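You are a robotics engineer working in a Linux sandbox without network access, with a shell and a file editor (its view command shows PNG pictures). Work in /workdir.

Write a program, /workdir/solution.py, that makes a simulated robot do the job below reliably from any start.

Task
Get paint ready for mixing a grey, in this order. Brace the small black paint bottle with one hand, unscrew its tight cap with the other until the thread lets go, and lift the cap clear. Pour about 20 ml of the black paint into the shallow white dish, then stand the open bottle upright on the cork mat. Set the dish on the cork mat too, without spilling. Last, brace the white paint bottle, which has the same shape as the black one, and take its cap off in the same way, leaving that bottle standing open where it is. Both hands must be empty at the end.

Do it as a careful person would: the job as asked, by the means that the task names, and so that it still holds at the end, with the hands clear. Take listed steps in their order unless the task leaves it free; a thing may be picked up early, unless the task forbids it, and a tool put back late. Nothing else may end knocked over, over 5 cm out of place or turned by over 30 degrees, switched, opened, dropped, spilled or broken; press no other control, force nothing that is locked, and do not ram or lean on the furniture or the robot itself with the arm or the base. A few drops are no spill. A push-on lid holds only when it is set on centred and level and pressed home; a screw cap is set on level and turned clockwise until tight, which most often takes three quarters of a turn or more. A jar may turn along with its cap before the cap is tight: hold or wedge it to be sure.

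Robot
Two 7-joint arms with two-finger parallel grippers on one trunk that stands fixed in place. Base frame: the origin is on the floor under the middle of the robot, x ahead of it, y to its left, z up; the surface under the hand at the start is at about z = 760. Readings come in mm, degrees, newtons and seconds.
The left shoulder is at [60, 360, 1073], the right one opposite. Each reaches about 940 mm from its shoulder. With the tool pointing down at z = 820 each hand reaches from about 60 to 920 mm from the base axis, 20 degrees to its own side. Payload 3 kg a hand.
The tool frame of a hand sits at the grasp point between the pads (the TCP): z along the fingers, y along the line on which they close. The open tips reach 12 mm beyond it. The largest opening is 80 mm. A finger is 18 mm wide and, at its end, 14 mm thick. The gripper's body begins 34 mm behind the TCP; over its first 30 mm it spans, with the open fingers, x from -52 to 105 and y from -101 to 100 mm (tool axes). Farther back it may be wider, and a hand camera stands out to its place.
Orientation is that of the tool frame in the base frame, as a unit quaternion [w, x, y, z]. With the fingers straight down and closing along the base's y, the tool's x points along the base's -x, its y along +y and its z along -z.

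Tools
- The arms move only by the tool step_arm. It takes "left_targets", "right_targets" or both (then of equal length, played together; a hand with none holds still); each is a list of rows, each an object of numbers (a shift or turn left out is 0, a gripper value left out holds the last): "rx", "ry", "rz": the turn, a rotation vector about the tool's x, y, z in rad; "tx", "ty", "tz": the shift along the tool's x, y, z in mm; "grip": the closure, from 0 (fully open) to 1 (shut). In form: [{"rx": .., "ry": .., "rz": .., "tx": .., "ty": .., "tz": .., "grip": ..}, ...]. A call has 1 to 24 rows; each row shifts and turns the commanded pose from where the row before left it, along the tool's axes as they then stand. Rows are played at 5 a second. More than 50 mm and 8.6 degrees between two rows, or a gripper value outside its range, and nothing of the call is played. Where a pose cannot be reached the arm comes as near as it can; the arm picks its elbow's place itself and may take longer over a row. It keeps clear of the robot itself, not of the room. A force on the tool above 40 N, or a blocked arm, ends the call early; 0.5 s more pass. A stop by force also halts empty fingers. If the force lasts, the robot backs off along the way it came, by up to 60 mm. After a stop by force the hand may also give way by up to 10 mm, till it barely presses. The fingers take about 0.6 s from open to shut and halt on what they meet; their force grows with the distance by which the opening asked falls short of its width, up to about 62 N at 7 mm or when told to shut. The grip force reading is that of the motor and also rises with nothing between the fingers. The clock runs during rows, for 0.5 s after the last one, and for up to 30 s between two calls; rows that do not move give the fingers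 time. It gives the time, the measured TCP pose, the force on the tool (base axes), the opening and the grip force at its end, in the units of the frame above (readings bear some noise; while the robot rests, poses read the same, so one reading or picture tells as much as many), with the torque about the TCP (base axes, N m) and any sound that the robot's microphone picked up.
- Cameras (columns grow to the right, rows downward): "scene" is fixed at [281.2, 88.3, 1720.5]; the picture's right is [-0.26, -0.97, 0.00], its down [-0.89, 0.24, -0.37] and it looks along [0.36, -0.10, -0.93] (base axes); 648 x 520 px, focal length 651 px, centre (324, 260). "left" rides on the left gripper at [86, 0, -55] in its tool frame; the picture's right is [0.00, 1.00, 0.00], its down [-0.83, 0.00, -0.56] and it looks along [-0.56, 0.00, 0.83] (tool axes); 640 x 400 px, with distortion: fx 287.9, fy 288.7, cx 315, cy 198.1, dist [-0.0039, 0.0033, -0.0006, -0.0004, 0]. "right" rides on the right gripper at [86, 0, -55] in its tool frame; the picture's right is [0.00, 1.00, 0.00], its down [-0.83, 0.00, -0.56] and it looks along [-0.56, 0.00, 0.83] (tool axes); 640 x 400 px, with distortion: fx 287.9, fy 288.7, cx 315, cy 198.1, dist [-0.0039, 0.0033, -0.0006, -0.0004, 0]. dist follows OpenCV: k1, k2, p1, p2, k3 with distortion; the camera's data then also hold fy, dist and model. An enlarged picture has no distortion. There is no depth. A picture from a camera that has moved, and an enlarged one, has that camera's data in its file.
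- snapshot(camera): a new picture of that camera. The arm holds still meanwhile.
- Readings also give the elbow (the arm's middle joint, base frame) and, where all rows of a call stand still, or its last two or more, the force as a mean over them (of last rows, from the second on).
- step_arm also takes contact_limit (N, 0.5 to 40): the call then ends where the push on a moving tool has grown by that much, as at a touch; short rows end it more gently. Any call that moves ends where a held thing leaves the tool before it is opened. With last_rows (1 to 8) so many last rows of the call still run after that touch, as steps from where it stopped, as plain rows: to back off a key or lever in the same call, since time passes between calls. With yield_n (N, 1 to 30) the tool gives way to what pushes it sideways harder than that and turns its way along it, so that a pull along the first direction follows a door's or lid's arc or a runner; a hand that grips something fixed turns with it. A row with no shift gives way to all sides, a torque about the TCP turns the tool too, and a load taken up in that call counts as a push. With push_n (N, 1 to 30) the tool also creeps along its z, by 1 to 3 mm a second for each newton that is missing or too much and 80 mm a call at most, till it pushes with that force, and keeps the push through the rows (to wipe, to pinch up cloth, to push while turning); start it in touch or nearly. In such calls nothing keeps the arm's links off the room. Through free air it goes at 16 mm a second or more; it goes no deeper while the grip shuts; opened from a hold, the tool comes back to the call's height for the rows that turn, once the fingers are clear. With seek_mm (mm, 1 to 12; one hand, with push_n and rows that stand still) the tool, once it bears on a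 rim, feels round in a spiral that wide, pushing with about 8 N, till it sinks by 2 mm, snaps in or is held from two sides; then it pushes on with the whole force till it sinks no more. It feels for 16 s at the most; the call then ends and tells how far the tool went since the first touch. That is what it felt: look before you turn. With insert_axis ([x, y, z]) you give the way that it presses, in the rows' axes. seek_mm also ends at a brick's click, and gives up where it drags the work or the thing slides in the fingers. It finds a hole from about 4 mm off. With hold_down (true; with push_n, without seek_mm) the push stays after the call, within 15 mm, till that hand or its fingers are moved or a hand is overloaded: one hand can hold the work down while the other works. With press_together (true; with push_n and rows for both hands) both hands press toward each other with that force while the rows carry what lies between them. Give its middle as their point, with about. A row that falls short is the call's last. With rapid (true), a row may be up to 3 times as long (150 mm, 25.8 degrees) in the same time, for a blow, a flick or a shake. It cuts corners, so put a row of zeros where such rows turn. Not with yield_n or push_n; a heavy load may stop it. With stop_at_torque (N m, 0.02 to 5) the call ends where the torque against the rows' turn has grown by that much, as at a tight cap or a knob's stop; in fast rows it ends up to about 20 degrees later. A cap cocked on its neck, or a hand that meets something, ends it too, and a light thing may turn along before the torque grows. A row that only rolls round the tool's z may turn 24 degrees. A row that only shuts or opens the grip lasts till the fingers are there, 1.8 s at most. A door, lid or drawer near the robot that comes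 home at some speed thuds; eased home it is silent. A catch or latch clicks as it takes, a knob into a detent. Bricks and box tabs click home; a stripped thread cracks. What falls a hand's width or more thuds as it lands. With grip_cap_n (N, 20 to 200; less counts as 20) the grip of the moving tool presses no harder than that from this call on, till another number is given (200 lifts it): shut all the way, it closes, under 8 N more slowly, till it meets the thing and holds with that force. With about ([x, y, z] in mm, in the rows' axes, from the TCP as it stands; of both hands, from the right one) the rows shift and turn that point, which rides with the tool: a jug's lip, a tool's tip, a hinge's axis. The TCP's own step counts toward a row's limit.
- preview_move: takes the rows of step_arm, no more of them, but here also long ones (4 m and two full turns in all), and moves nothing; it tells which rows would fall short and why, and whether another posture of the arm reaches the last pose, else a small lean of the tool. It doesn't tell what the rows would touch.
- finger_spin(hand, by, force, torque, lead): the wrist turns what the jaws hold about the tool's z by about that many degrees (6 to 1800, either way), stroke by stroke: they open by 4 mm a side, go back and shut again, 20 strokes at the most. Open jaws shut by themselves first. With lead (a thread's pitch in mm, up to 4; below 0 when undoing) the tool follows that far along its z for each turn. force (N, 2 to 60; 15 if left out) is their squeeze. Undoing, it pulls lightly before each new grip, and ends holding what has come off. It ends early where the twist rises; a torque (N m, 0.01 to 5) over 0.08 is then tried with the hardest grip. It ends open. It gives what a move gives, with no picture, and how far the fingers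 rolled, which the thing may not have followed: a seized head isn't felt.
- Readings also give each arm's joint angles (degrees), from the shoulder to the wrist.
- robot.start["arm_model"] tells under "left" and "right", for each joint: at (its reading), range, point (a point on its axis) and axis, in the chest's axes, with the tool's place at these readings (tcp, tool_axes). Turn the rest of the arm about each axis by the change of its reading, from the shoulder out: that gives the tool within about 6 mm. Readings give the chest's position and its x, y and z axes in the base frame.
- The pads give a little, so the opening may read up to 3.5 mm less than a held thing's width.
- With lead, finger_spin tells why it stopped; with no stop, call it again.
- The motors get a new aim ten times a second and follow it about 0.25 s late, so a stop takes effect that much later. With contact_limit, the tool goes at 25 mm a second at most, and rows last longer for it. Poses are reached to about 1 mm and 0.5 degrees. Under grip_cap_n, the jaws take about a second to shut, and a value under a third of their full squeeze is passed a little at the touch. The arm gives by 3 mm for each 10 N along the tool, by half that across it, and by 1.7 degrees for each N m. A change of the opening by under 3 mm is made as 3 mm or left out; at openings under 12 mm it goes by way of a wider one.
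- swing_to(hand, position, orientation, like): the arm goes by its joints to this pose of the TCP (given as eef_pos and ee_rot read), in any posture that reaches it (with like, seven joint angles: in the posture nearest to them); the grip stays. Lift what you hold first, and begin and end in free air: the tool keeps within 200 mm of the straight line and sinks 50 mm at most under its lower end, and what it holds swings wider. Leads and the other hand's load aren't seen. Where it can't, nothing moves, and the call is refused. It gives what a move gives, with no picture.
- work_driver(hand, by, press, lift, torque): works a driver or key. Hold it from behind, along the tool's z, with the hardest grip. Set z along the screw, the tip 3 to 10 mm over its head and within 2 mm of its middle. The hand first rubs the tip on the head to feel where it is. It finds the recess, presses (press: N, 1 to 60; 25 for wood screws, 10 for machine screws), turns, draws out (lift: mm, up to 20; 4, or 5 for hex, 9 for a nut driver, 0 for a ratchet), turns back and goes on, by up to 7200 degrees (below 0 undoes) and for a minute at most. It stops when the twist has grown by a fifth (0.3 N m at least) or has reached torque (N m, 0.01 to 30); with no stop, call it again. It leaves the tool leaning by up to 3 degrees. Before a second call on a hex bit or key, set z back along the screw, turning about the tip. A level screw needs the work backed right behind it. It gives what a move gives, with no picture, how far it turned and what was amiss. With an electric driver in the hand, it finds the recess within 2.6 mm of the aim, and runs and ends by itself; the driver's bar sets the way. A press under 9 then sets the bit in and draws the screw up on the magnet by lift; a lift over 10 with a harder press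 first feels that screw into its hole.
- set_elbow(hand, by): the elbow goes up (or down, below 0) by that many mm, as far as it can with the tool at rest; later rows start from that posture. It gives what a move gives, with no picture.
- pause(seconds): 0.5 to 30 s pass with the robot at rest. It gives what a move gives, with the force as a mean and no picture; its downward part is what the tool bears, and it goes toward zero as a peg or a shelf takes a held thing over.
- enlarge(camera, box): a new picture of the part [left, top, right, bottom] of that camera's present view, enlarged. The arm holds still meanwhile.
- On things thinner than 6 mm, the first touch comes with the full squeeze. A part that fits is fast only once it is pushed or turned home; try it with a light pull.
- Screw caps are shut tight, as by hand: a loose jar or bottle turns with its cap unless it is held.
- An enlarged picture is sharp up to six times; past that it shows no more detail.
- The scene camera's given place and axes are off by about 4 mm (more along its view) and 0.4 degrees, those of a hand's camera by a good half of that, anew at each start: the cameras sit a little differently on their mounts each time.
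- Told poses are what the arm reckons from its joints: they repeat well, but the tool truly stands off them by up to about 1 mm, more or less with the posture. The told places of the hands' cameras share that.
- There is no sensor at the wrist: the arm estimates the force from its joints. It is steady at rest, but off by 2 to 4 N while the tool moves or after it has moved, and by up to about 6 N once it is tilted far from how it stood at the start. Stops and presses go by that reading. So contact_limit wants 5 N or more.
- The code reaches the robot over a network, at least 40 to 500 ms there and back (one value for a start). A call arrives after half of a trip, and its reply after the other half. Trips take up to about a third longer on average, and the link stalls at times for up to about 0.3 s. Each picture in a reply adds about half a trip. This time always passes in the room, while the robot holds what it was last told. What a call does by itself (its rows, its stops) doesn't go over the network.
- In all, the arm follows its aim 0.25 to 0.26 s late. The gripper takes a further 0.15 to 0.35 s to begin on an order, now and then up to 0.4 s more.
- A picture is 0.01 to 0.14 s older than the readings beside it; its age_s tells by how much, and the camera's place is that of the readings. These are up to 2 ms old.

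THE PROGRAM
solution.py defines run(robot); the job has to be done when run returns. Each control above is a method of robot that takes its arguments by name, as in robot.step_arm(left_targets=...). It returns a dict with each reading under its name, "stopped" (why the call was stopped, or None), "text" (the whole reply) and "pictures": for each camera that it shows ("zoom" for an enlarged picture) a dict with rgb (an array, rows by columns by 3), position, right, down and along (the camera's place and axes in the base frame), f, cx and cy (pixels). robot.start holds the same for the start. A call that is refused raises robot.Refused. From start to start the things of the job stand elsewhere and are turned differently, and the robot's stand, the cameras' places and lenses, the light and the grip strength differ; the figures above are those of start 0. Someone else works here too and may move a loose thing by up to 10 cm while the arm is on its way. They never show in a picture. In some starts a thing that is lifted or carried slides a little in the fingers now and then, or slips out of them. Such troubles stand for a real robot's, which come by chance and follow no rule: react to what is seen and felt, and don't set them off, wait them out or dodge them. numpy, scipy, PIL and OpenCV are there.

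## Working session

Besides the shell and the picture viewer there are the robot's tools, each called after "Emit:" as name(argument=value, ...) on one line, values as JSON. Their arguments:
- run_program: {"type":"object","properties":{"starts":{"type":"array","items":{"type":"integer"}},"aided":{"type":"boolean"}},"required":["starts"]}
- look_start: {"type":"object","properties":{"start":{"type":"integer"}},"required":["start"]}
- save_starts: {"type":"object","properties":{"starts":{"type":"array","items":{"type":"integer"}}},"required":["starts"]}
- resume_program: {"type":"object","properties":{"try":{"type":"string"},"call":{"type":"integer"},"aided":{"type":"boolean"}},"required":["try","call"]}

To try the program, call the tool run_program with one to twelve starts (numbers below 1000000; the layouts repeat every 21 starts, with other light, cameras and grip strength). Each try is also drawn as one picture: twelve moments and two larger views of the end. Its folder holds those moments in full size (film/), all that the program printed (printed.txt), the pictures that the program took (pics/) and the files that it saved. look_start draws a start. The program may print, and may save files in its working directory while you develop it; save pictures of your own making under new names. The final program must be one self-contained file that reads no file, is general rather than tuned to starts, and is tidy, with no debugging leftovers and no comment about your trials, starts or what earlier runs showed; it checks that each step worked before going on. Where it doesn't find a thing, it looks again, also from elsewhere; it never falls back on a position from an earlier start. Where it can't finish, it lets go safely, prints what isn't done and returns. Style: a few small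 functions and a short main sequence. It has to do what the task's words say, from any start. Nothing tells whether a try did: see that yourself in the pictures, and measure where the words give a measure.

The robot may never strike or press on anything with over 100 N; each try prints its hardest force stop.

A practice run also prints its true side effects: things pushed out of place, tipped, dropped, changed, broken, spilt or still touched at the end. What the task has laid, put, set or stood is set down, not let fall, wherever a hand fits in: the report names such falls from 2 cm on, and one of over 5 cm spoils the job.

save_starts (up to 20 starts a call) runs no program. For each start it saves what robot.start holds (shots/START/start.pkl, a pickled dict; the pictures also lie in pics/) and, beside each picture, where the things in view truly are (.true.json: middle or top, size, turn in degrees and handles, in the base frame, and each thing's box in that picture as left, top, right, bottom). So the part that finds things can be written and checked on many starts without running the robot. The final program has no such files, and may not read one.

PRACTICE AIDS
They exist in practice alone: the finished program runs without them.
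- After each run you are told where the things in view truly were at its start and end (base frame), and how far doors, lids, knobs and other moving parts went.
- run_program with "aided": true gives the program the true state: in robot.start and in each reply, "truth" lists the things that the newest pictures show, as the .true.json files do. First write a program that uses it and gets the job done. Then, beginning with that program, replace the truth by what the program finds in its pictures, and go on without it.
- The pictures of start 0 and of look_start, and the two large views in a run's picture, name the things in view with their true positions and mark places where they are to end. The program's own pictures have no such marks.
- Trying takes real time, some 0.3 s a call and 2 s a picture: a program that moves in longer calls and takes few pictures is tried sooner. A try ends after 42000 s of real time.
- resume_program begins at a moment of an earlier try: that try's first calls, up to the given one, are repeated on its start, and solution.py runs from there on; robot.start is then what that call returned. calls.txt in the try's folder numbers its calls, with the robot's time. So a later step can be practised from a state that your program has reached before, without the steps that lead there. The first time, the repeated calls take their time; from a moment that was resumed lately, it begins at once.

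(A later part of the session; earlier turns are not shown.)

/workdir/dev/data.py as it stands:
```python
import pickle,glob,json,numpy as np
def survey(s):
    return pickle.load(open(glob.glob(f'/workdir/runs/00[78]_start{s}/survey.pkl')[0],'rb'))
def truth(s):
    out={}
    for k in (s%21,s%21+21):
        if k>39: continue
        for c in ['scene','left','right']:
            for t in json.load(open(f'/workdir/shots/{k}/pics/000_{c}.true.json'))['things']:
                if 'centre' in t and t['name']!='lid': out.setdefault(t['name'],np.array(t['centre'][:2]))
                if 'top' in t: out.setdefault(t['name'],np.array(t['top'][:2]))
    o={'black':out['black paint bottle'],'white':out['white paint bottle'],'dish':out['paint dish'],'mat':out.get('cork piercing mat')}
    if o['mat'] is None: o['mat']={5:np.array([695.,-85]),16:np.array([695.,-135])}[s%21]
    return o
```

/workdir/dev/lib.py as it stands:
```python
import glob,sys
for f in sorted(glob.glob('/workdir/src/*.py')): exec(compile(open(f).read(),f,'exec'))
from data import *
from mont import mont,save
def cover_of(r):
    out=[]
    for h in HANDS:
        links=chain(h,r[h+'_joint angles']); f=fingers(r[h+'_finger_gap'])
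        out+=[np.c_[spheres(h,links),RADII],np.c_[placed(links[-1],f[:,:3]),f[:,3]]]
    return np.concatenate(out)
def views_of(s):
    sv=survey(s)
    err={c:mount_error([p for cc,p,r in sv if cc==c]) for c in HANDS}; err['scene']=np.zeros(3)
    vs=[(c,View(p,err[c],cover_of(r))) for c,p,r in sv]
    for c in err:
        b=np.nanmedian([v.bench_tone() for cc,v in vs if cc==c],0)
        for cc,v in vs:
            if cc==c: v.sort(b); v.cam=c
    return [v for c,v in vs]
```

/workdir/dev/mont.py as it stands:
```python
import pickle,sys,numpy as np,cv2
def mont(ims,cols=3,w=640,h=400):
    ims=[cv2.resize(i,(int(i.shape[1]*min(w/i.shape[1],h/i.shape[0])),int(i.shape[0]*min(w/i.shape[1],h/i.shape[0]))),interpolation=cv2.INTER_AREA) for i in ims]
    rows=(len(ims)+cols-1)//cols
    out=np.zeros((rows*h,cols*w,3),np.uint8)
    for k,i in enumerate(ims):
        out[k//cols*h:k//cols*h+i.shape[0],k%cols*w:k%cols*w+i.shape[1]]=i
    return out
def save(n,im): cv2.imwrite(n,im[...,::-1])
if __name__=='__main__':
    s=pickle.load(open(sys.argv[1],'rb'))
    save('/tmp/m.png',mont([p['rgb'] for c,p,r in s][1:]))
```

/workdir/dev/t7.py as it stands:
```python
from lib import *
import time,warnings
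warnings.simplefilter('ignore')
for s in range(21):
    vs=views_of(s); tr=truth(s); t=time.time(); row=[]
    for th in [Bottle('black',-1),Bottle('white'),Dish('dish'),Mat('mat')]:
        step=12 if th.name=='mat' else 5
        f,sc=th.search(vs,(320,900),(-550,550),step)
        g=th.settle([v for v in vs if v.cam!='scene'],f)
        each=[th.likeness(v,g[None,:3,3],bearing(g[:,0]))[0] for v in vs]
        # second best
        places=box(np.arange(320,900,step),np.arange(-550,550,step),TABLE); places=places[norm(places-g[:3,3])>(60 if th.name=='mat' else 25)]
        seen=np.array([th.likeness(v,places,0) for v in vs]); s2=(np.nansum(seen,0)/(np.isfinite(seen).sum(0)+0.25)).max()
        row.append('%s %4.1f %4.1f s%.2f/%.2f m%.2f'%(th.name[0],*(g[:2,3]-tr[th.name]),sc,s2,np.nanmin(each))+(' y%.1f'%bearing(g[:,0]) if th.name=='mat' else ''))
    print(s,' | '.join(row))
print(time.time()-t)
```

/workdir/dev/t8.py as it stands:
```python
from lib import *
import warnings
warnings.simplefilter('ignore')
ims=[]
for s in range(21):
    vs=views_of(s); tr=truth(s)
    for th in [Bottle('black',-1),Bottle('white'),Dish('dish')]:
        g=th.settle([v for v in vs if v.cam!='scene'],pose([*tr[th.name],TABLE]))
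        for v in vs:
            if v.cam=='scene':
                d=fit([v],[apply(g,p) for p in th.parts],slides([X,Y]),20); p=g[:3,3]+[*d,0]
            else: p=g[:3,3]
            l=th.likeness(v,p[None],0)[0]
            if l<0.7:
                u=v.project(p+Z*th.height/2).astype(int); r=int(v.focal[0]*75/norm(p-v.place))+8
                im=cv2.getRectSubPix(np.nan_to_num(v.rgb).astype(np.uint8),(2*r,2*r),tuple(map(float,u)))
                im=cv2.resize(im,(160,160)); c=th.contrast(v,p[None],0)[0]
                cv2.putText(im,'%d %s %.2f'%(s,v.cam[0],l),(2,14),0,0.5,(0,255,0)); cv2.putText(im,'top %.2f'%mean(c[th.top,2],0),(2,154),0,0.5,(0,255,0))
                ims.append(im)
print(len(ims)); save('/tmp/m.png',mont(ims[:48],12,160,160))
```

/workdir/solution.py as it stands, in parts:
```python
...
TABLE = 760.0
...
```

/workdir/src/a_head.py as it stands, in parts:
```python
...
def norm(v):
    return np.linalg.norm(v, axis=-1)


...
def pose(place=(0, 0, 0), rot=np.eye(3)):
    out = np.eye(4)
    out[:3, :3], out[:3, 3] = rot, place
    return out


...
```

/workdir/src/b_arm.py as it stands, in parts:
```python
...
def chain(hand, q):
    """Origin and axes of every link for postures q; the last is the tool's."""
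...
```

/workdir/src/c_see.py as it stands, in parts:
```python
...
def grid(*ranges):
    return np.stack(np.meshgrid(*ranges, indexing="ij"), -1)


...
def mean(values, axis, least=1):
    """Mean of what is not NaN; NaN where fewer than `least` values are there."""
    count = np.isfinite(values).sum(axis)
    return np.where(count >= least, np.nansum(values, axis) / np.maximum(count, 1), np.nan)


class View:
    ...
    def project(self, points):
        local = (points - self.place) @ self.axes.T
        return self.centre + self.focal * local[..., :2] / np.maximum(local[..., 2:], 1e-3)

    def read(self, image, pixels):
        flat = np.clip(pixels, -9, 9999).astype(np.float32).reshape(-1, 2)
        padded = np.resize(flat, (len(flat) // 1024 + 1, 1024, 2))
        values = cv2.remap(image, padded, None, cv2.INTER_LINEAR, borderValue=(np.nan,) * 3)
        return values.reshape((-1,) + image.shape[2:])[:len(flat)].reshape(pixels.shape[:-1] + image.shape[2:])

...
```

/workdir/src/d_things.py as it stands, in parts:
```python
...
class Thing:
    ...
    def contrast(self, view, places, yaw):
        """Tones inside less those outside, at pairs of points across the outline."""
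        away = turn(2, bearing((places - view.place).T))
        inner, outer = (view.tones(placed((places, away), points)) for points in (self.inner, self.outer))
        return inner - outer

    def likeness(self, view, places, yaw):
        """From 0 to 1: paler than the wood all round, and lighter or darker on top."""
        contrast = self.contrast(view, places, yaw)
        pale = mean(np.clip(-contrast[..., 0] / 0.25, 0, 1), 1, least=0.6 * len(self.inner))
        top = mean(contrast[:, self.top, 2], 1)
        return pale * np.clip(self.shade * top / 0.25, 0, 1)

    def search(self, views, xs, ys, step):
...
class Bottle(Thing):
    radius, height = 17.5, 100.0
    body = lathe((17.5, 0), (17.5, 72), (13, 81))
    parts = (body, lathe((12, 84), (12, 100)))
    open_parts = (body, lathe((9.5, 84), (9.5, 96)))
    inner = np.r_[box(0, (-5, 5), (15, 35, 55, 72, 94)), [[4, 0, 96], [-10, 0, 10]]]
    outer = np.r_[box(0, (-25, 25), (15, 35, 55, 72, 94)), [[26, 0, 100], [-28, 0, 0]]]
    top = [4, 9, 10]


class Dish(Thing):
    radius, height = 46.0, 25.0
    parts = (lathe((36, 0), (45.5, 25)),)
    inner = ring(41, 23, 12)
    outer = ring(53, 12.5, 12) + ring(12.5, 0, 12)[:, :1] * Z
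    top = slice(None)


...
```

View /tmp/m.png

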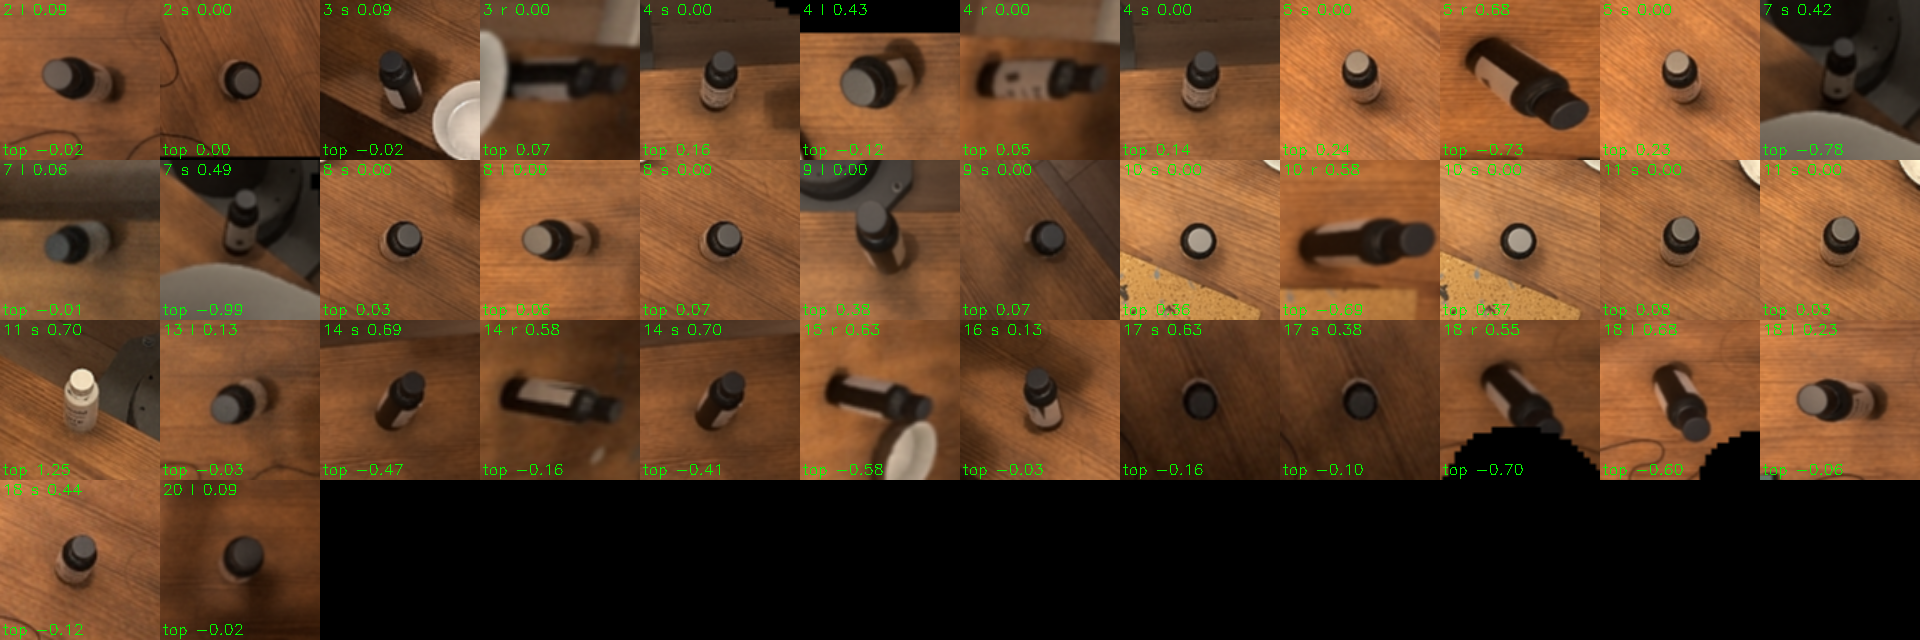

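```bash
cd /workdir; python - <<'E'
s=open('src/d_things.py').read()
a=s.index("    inner = np.r_[box(0, (-5, 5)"); b=s.index("class Dish")
s=s[:a]+'''    inner = np.r_[box(0, (-11, 11), (15, 35, 55)), box(-4, (-13.5, 13.5), 75), [[-14, 0, 76], [-12, 0, 10]],
                  box(0, (-5, 5), 94), [[4, 0, 96]]]
    outer = np.r_[box(0, (-24, 24), (15, 35, 55)), box(-4, (-24, 24), 75), [[-28, 0, 0], [-28, 0, 0]],
                  box(0, (-22, 22), 94), [[26, 0, 100]]]
    top = [6, 7, 8]


'''+s[b:]
s=s.replace('''        pale = mean(np.clip(-contrast[..., 0] / 0.25, 0, 1), 1, least=0.6 * len(self.inner))
        top = mean(contrast[:, self.top, 2], 1)
        return pale * np.clip(self.shade * top / 0.25, 0, 1)
''','''        paler, shaded = -contrast[..., 0] / 0.25, self.shade * contrast[..., 2] / 0.25
        outline = mean(np.clip(np.maximum(paler, shaded / 2), 0, 1), 1, least=0.6 * len(self.inner))
        return outline * np.clip(mean(shaded[:, self.top], 1), 0, 1)
''')
open('src/d_things.py','w').write(s)
E
cd dev; sed -i "s/vs=views_of(s); tr=truth(s); t=time/vs=[v for v in views_of(s) if v.cam!='scene']; tr=truth(s); t=time/; s/+(' y%.1f'%bearing(g\[:,0\]) if th.name=='mat' else '')//; s/,Mat('mat')\]/]/" t7.py; python t7.py; python t8.py
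```

```text
0 b -1.2  1.2 s0.95/0.67 m1.00 | w -1.0 -0.6 s0.95/0.60 m0.91 | d -1.7  1.0 s0.96/0.60 m1.00
1 b  1.5 -1.5 s0.97/0.71 m1.00 | w  1.3 -1.2 s0.95/0.60 m0.95 | d  1.8 -1.3 s0.97/0.60 m1.00
2 b  1.0  0.2 s0.96/0.69 m1.00 | w  1.4  0.7 s0.96/0.67 m1.00 | d  1.7  1.1 s0.94/0.63 m1.00
3 b -1.6  2.4 s0.94/0.70 m0.95 | w -0.3 -0.2 s0.92/0.66 m0.52 | d -1.8  1.7 s0.95/0.63 m1.00
4 b -0.4 -0.2 s0.96/0.63 m0.99 | w -0.6 -2.6 s0.95/0.59 m1.00 | d -0.2 -0.9 s0.97/0.58 m1.00
5 b  0.6 -0.3 s0.97/0.71 m0.99 | w  0.6 -0.1 s0.94/0.49 m0.89 | d -0.3 -0.8 s0.96/0.67 m0.96
6 b -1.6 -1.2 s0.95/0.74 m0.98 | w -0.2 -0.2 s0.95/0.51 m0.91 | d -0.5 -0.2 s0.95/0.63 m1.00
7 b -1.2  1.2 s0.93/0.71 m0.93 | w -0.3 -0.2 s0.96/0.64 m0.98 | d -0.4 -0.7 s0.97/0.61 m0.99
8 b  0.0  2.0 s0.96/0.63 m0.98 | w  0.3  0.2 s0.95/0.48 m0.99 | d  0.1  1.8 s0.97/0.65 m1.00
9 b -0.8 -0.3 s0.94/0.73 m0.93 | w -2.2  0.7 s0.92/0.46 m0.92 | d -1.3  0.2 s0.95/0.69 m1.00
10 b -2.0 -1.2 s0.96/0.73 m0.93 | w -1.1 -1.2 s0.95/0.66 m0.94 | d -1.7  0.0 s0.96/0.60 m1.00
11 b -0.7  0.2 s0.96/0.73 m0.99 | w -0.8 -0.1 s0.93/0.72 m0.97 | d -1.3 -0.2 s0.94/0.67 m0.94
12 b -1.2 -0.1 s0.96/0.77 m0.99 | w -1.0  0.2 s0.95/0.61 m0.95 | d -1.3  0.4 s0.96/0.68 m0.99
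13 b -1.1  1.1 s0.94/0.76 m0.97 | w -1.3 -0.2 s0.96/0.45 m1.00 | d -1.2  0.1 s0.96/0.63 m0.94
14 b -3.0  1.0 s0.96/0.69 m1.00 | w -1.1 -0.4 s0.94/0.54 m0.93 | d -1.9  0.8 s0.97/0.65 m1.00
15 b -0.2  2.7 s0.96/0.75 m1.00 | w -0.6 -0.8 s0.93/0.50 m0.95 | d -0.1  2.7 s0.96/0.64 m1.00
16 b -0.8 -0.1 s0.96/0.61 m1.00 | w -0.5  0.2 s0.96/0.64 m1.00 | d -0.7  0.5 s0.97/0.63 m1.00
17 b -0.3 -0.4 s0.96/0.69 m0.97 | w -2.8 -1.0 s0.93/0.64 m0.98 | d -0.3 -0.7 s0.96/0.57 m1.00
18 b -0.9 -0.8 s0.96/0.73 m1.00 | w -0.2 -1.6 s0.95/0.64 m0.90 | d -0.2 -1.6 s0.94/0.64 m0.87
19 b -0.3  0.1 s0.95/0.77 m0.98 | w -1.3 -0.3 s0.94/0.68 m0.93 | d  0.9  0.3 s0.93/0.59 m0.89
20 b  0.2 -1.4 s0.96/0.71 m0.99 | w  0.8 -2.7 s0.94/0.56 m0.92 | d  0.8 -2.9 s0.97/0.65 m1.00
2.4768946170806885
2
```

```bash
cd /workdir; cat >> src/d_things.py <<'E'


class Bench:
    """Where the bench is bare, and how far any point is from the clutter on it."""
    corner, cell = np.array([200, -850, TABLE]), 10
    cells = corner + cell * grid(range(90), range(171), range(45))

    def __init__(self, views, things):
        empty, votes = False, []
        for view in views:
            bare = cv2.erode(np.nan_to_num(view.wood + view.cork).clip(0, 1), np.ones((3, 3)))
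            empty = empty | (view.read(bare, view.project(self.cells[:, :, :30:2])) > 0.9)
            votes.append(view.read(view.wood, view.project(self.cells[:, :, 0])))
        wood = mean(np.array(votes), 0) > 0.55
        tops = np.where(empty.any(-1), empty.argmax(-1), empty.shape[-1]) * 2.0 * self.cell
        for thing in things:
            mine = norm(self.cells[:, :, 0] - thing.place) < thing.radius + 16
            tops[mine], wood[mine] = 0, thing.radius > 0
        patches, _ = ndimage.label(ndimage.binary_opening(wood, iterations=2))
        biggest = np.argwhere(patches == np.bincount(patches[patches > 0]).argmax())
        top = cv2.fillConvexPoly(np.zeros(wood.shape, np.uint8), cv2.convexHull(biggest[:, ::-1].astype(np.int32)), 1)
        tops *= ndimage.binary_erosion(top, iterations=2, border_value=1)
        tall = ndimage.binary_propagation(tops > 30, mask=tops > 0)
        self.tops = np.where(tall, np.maximum(tops, 100), 0)
        solid = self.cells[..., 2] - TABLE < self.tops[..., None]
        self.distance = ndimage.distance_transform_edt(~solid, self.cell) - self.cell
        self.room = ndimage.distance_transform_edt(wood & (top > 0) & ~tall, self.cell) - self.cell

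    def lookup(self, table, points):
        index = np.moveaxis((points - self.corner) / self.cell, -1, 0)[:table.ndim]
        return ndimage.map_coordinates(table, index, order=1, mode="nearest")
E
cd dev; cat > t9.py <<'E'
from lib import *
import time,warnings
warnings.simplefilter('ignore')
ims=[];out={}
for s in range(21):
    vs=[v for v in views_of(s) if v.cam!='scene']; tr=truth(s); t=time.time()
    ths=[Bottle('black',-1),Bottle('white'),Dish('dish')]
    for th in ths: th.frame=pose([*tr[th.name],TABLE])
    b=Bench(vs,ths)
    im=cv2.applyColorMap((b.tops/300*255).astype(np.uint8),cv2.COLORMAP_TURBO)[...,::-1].copy()
    im[b.tops==0]=0; im[b.room>=0]=(110,80,50); im[b.room>=30]=(150,110,70)
    im=cv2.resize(im[::-1,::-1],None,fx=3,fy=3,interpolation=cv2.INTER_NEAREST)
    px=lambda p:(int((850-p[1])*0.3+1.5),int((1090-p[0])*0.3+1.5))
    for th in ths: cv2.circle(im,px(th.place),int(th.radius*0.3),(255,255,255),1)
    m=tr['mat']; cv2.rectangle(im,px(m+[57,100]),px(m-[57,100]),(255,255,0),1); cv2.rectangle(im,px(m+[74,196]),px(m+[-60,134]),(255,0,255),1)
    cv2.putText(im,str(s),(5,260),0,0.6,(255,255,255))
    ims.append(im)
print(time.time()-t)
save('/tmp/m.png',mont(ims[:20],4,513,270))
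E
python t9.py
```

```text
0.16499948501586914
```

View /tmp/m.png

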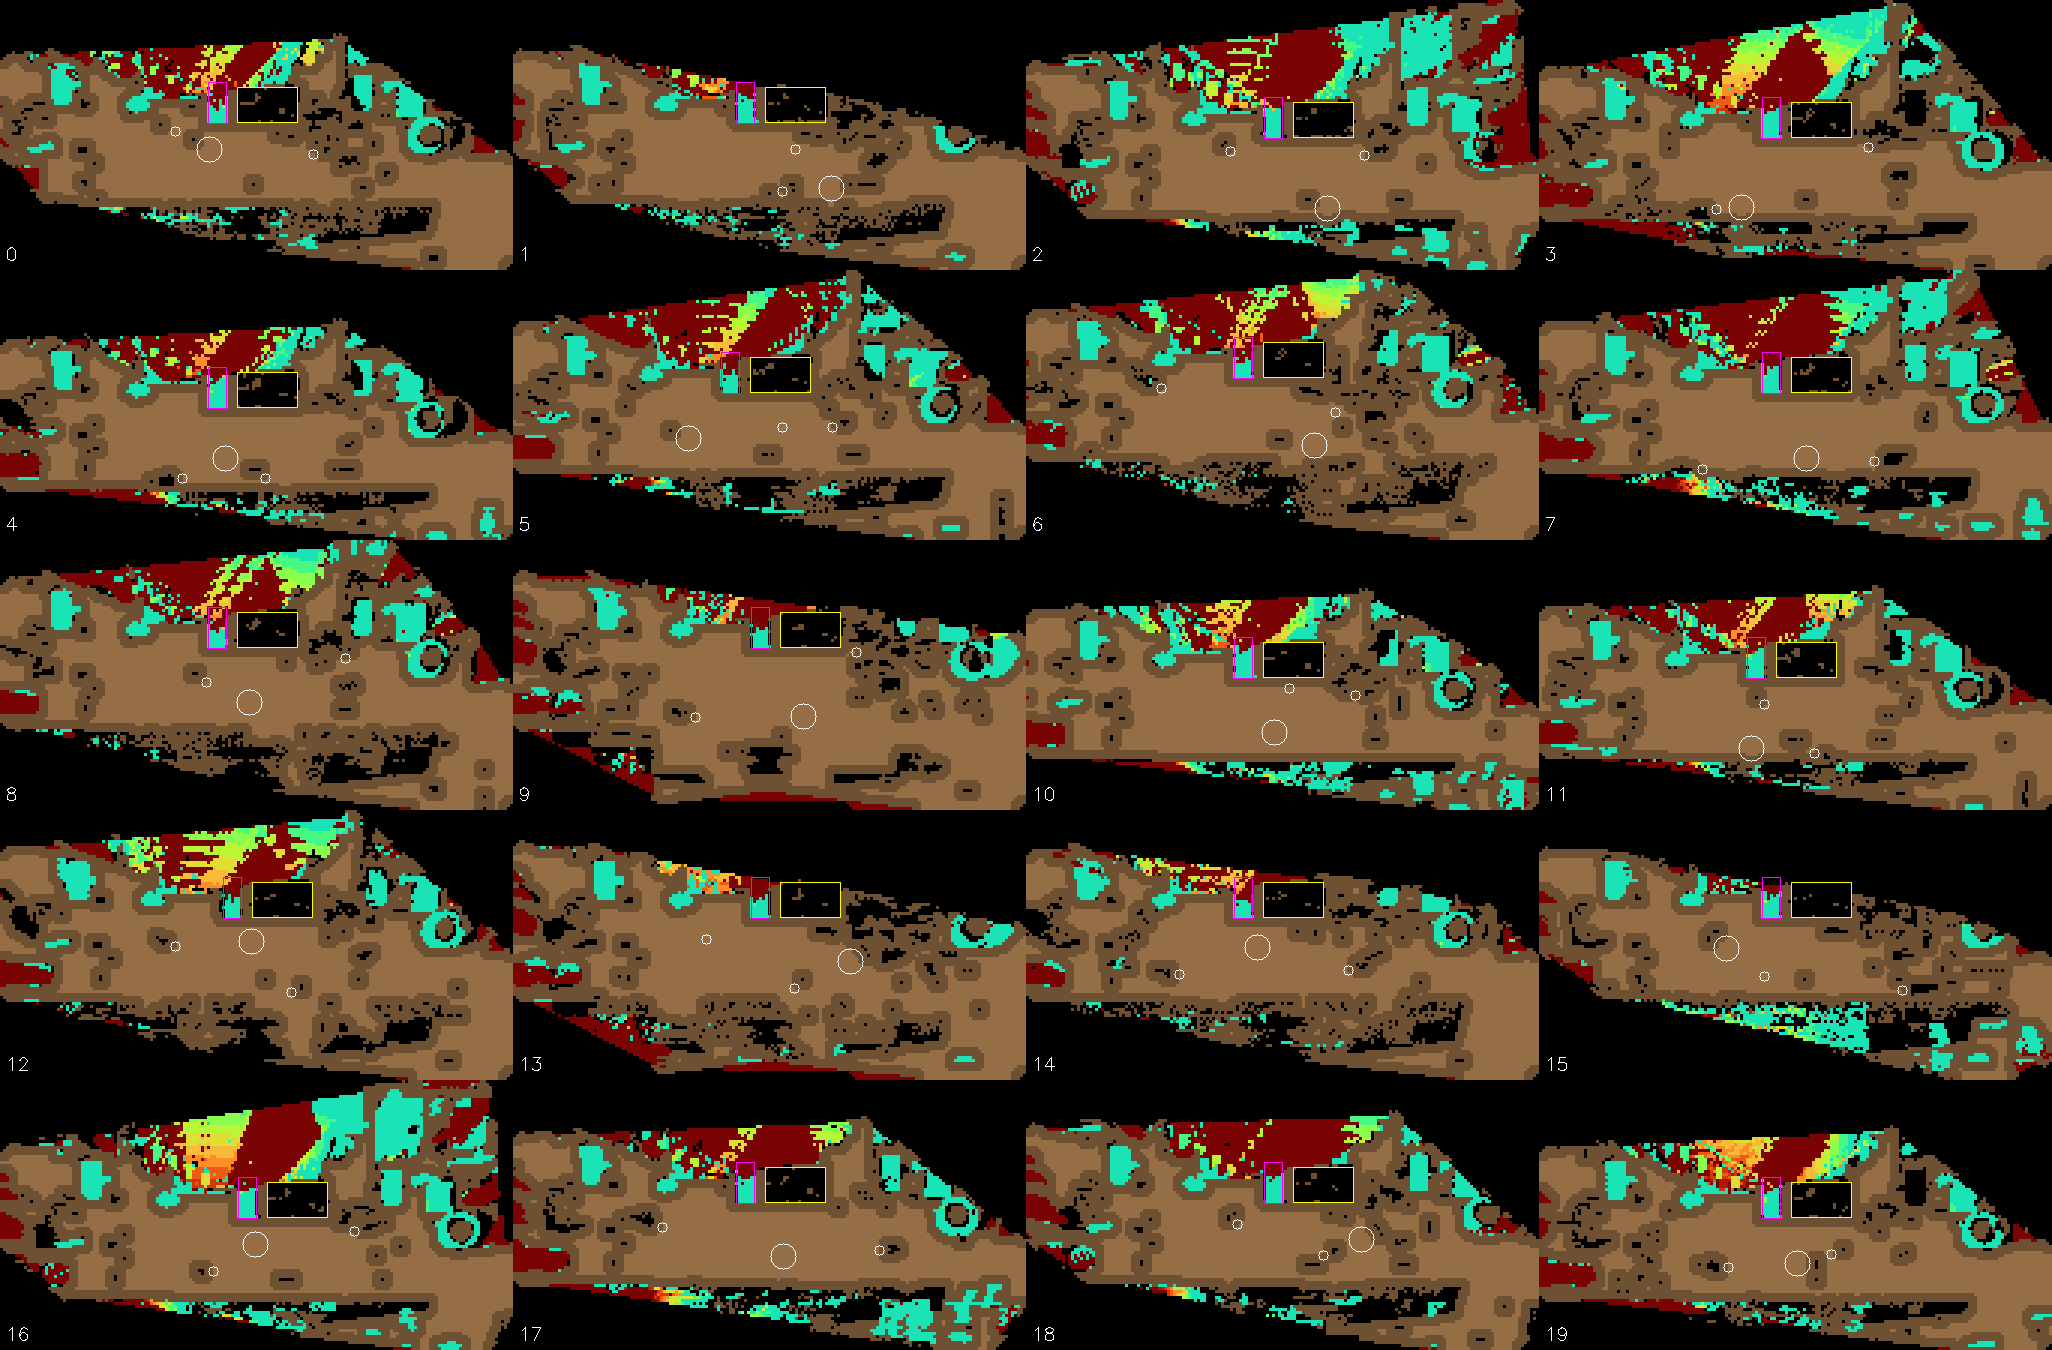

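```bash
cd /workdir; python - <<'E'
s=open('src/d_things.py').read()
s=s[:s.index("class Bench:")]+'''class Bench:
    """Where the bench is bare, and how far any point is from the clutter on it."""
    cell = 10
    cells = [200, -850, TABLE] + cell * grid(range(90), range(171), range(45))

    def __init__(self, views, things):
        floor = self.cells[:, :, 0]
        tones = mean(np.array([view.tones(floor[:40, 55:116]) for view in views]), 0)
        rise = np.median(np.nan_to_num(tones[2:] - tones[:-2]) @ [1, 0, 1], 1)
        self.edge = floor[rise.argmax() + 1, 0, 0]
        empty = False
        for view in views:
            bare = cv2.erode(np.nan_to_num(view.wood + view.cork).clip(0, 1), np.ones((3, 3)))
            empty = empty | (view.read(bare, view.project(self.cells[:, :, :30:2])) > 0.9)
        tops = np.where(empty.any(-1), empty.argmax(-1), empty.shape[-1]) * 2.0 * self.cell
        tops[floor[..., 0] < self.edge + 25] = 0
        for thing in things:
            tops[norm(floor - thing.place) < thing.radius + 16] = 0
        tall = ndimage.binary_propagation(ndimage.binary_opening(tops > 30, np.ones((2, 2))), mask=tops > 0)
        self.tops = np.where(tall, np.maximum(tops, 100), 0)
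        solid = self.cells[..., 2] - TABLE < self.tops[..., None]
        self.distance = ndimage.distance_transform_edt(~solid, self.cell) - self.cell / 2
        self.bare = ndimage.distance_transform_edt(~tall & (floor[..., 0] > self.edge), self.cell) - self.cell

    def lookup(self, table, points):
        index = np.moveaxis((points - self.cells[0, 0, 0]) / self.cell, -1, 0)[:table.ndim]
        return ndimage.map_coordinates(table, index, order=1, mode="nearest")
'''
open('src/d_things.py','w').write(s)
E
cd dev; sed -i 's/b.room/b.bare/g; s/    ims.append(im)/    ims.append(im); print(s,b.edge-m[0],end="; ")/; s/mont(ims\[:20\],4,513,270)/mont(ims[::2][:9],3,513,270)/' t9.py; python t9.py; python - <<'E'
from lib import *
d=[]
for s in range(21):
    r=survey(s)[5][2]
    d.append(np.r_[chain('right',r['right_joint angles'])[-1][0]-r['right_eef_pos'],chain('left',r['left_joint angles'])[-1][0]-r['left_eef_pos']])
print(np.abs(d).max(0))
E
```

```text
0 -335.0; 1 -335.0; 2 -335.0; 3 -335.0; 4 -335.0; 5 -335.0; 6 -335.0; 7 -335.0; 8 -335.0; 9 -335.0; 10 -335.0; 11 -335.0; 12 -335.0; 13 -335.0; 14 -335.0; 15 -335.0; 16 -335.0; 17 -335.0; 18 -335.0; 19 -335.0; 20 -335.0; 0.16127490997314453
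[0.54433412 1.00166978 0.74475621 0.42959029 0.78208121 0.58632678]
```

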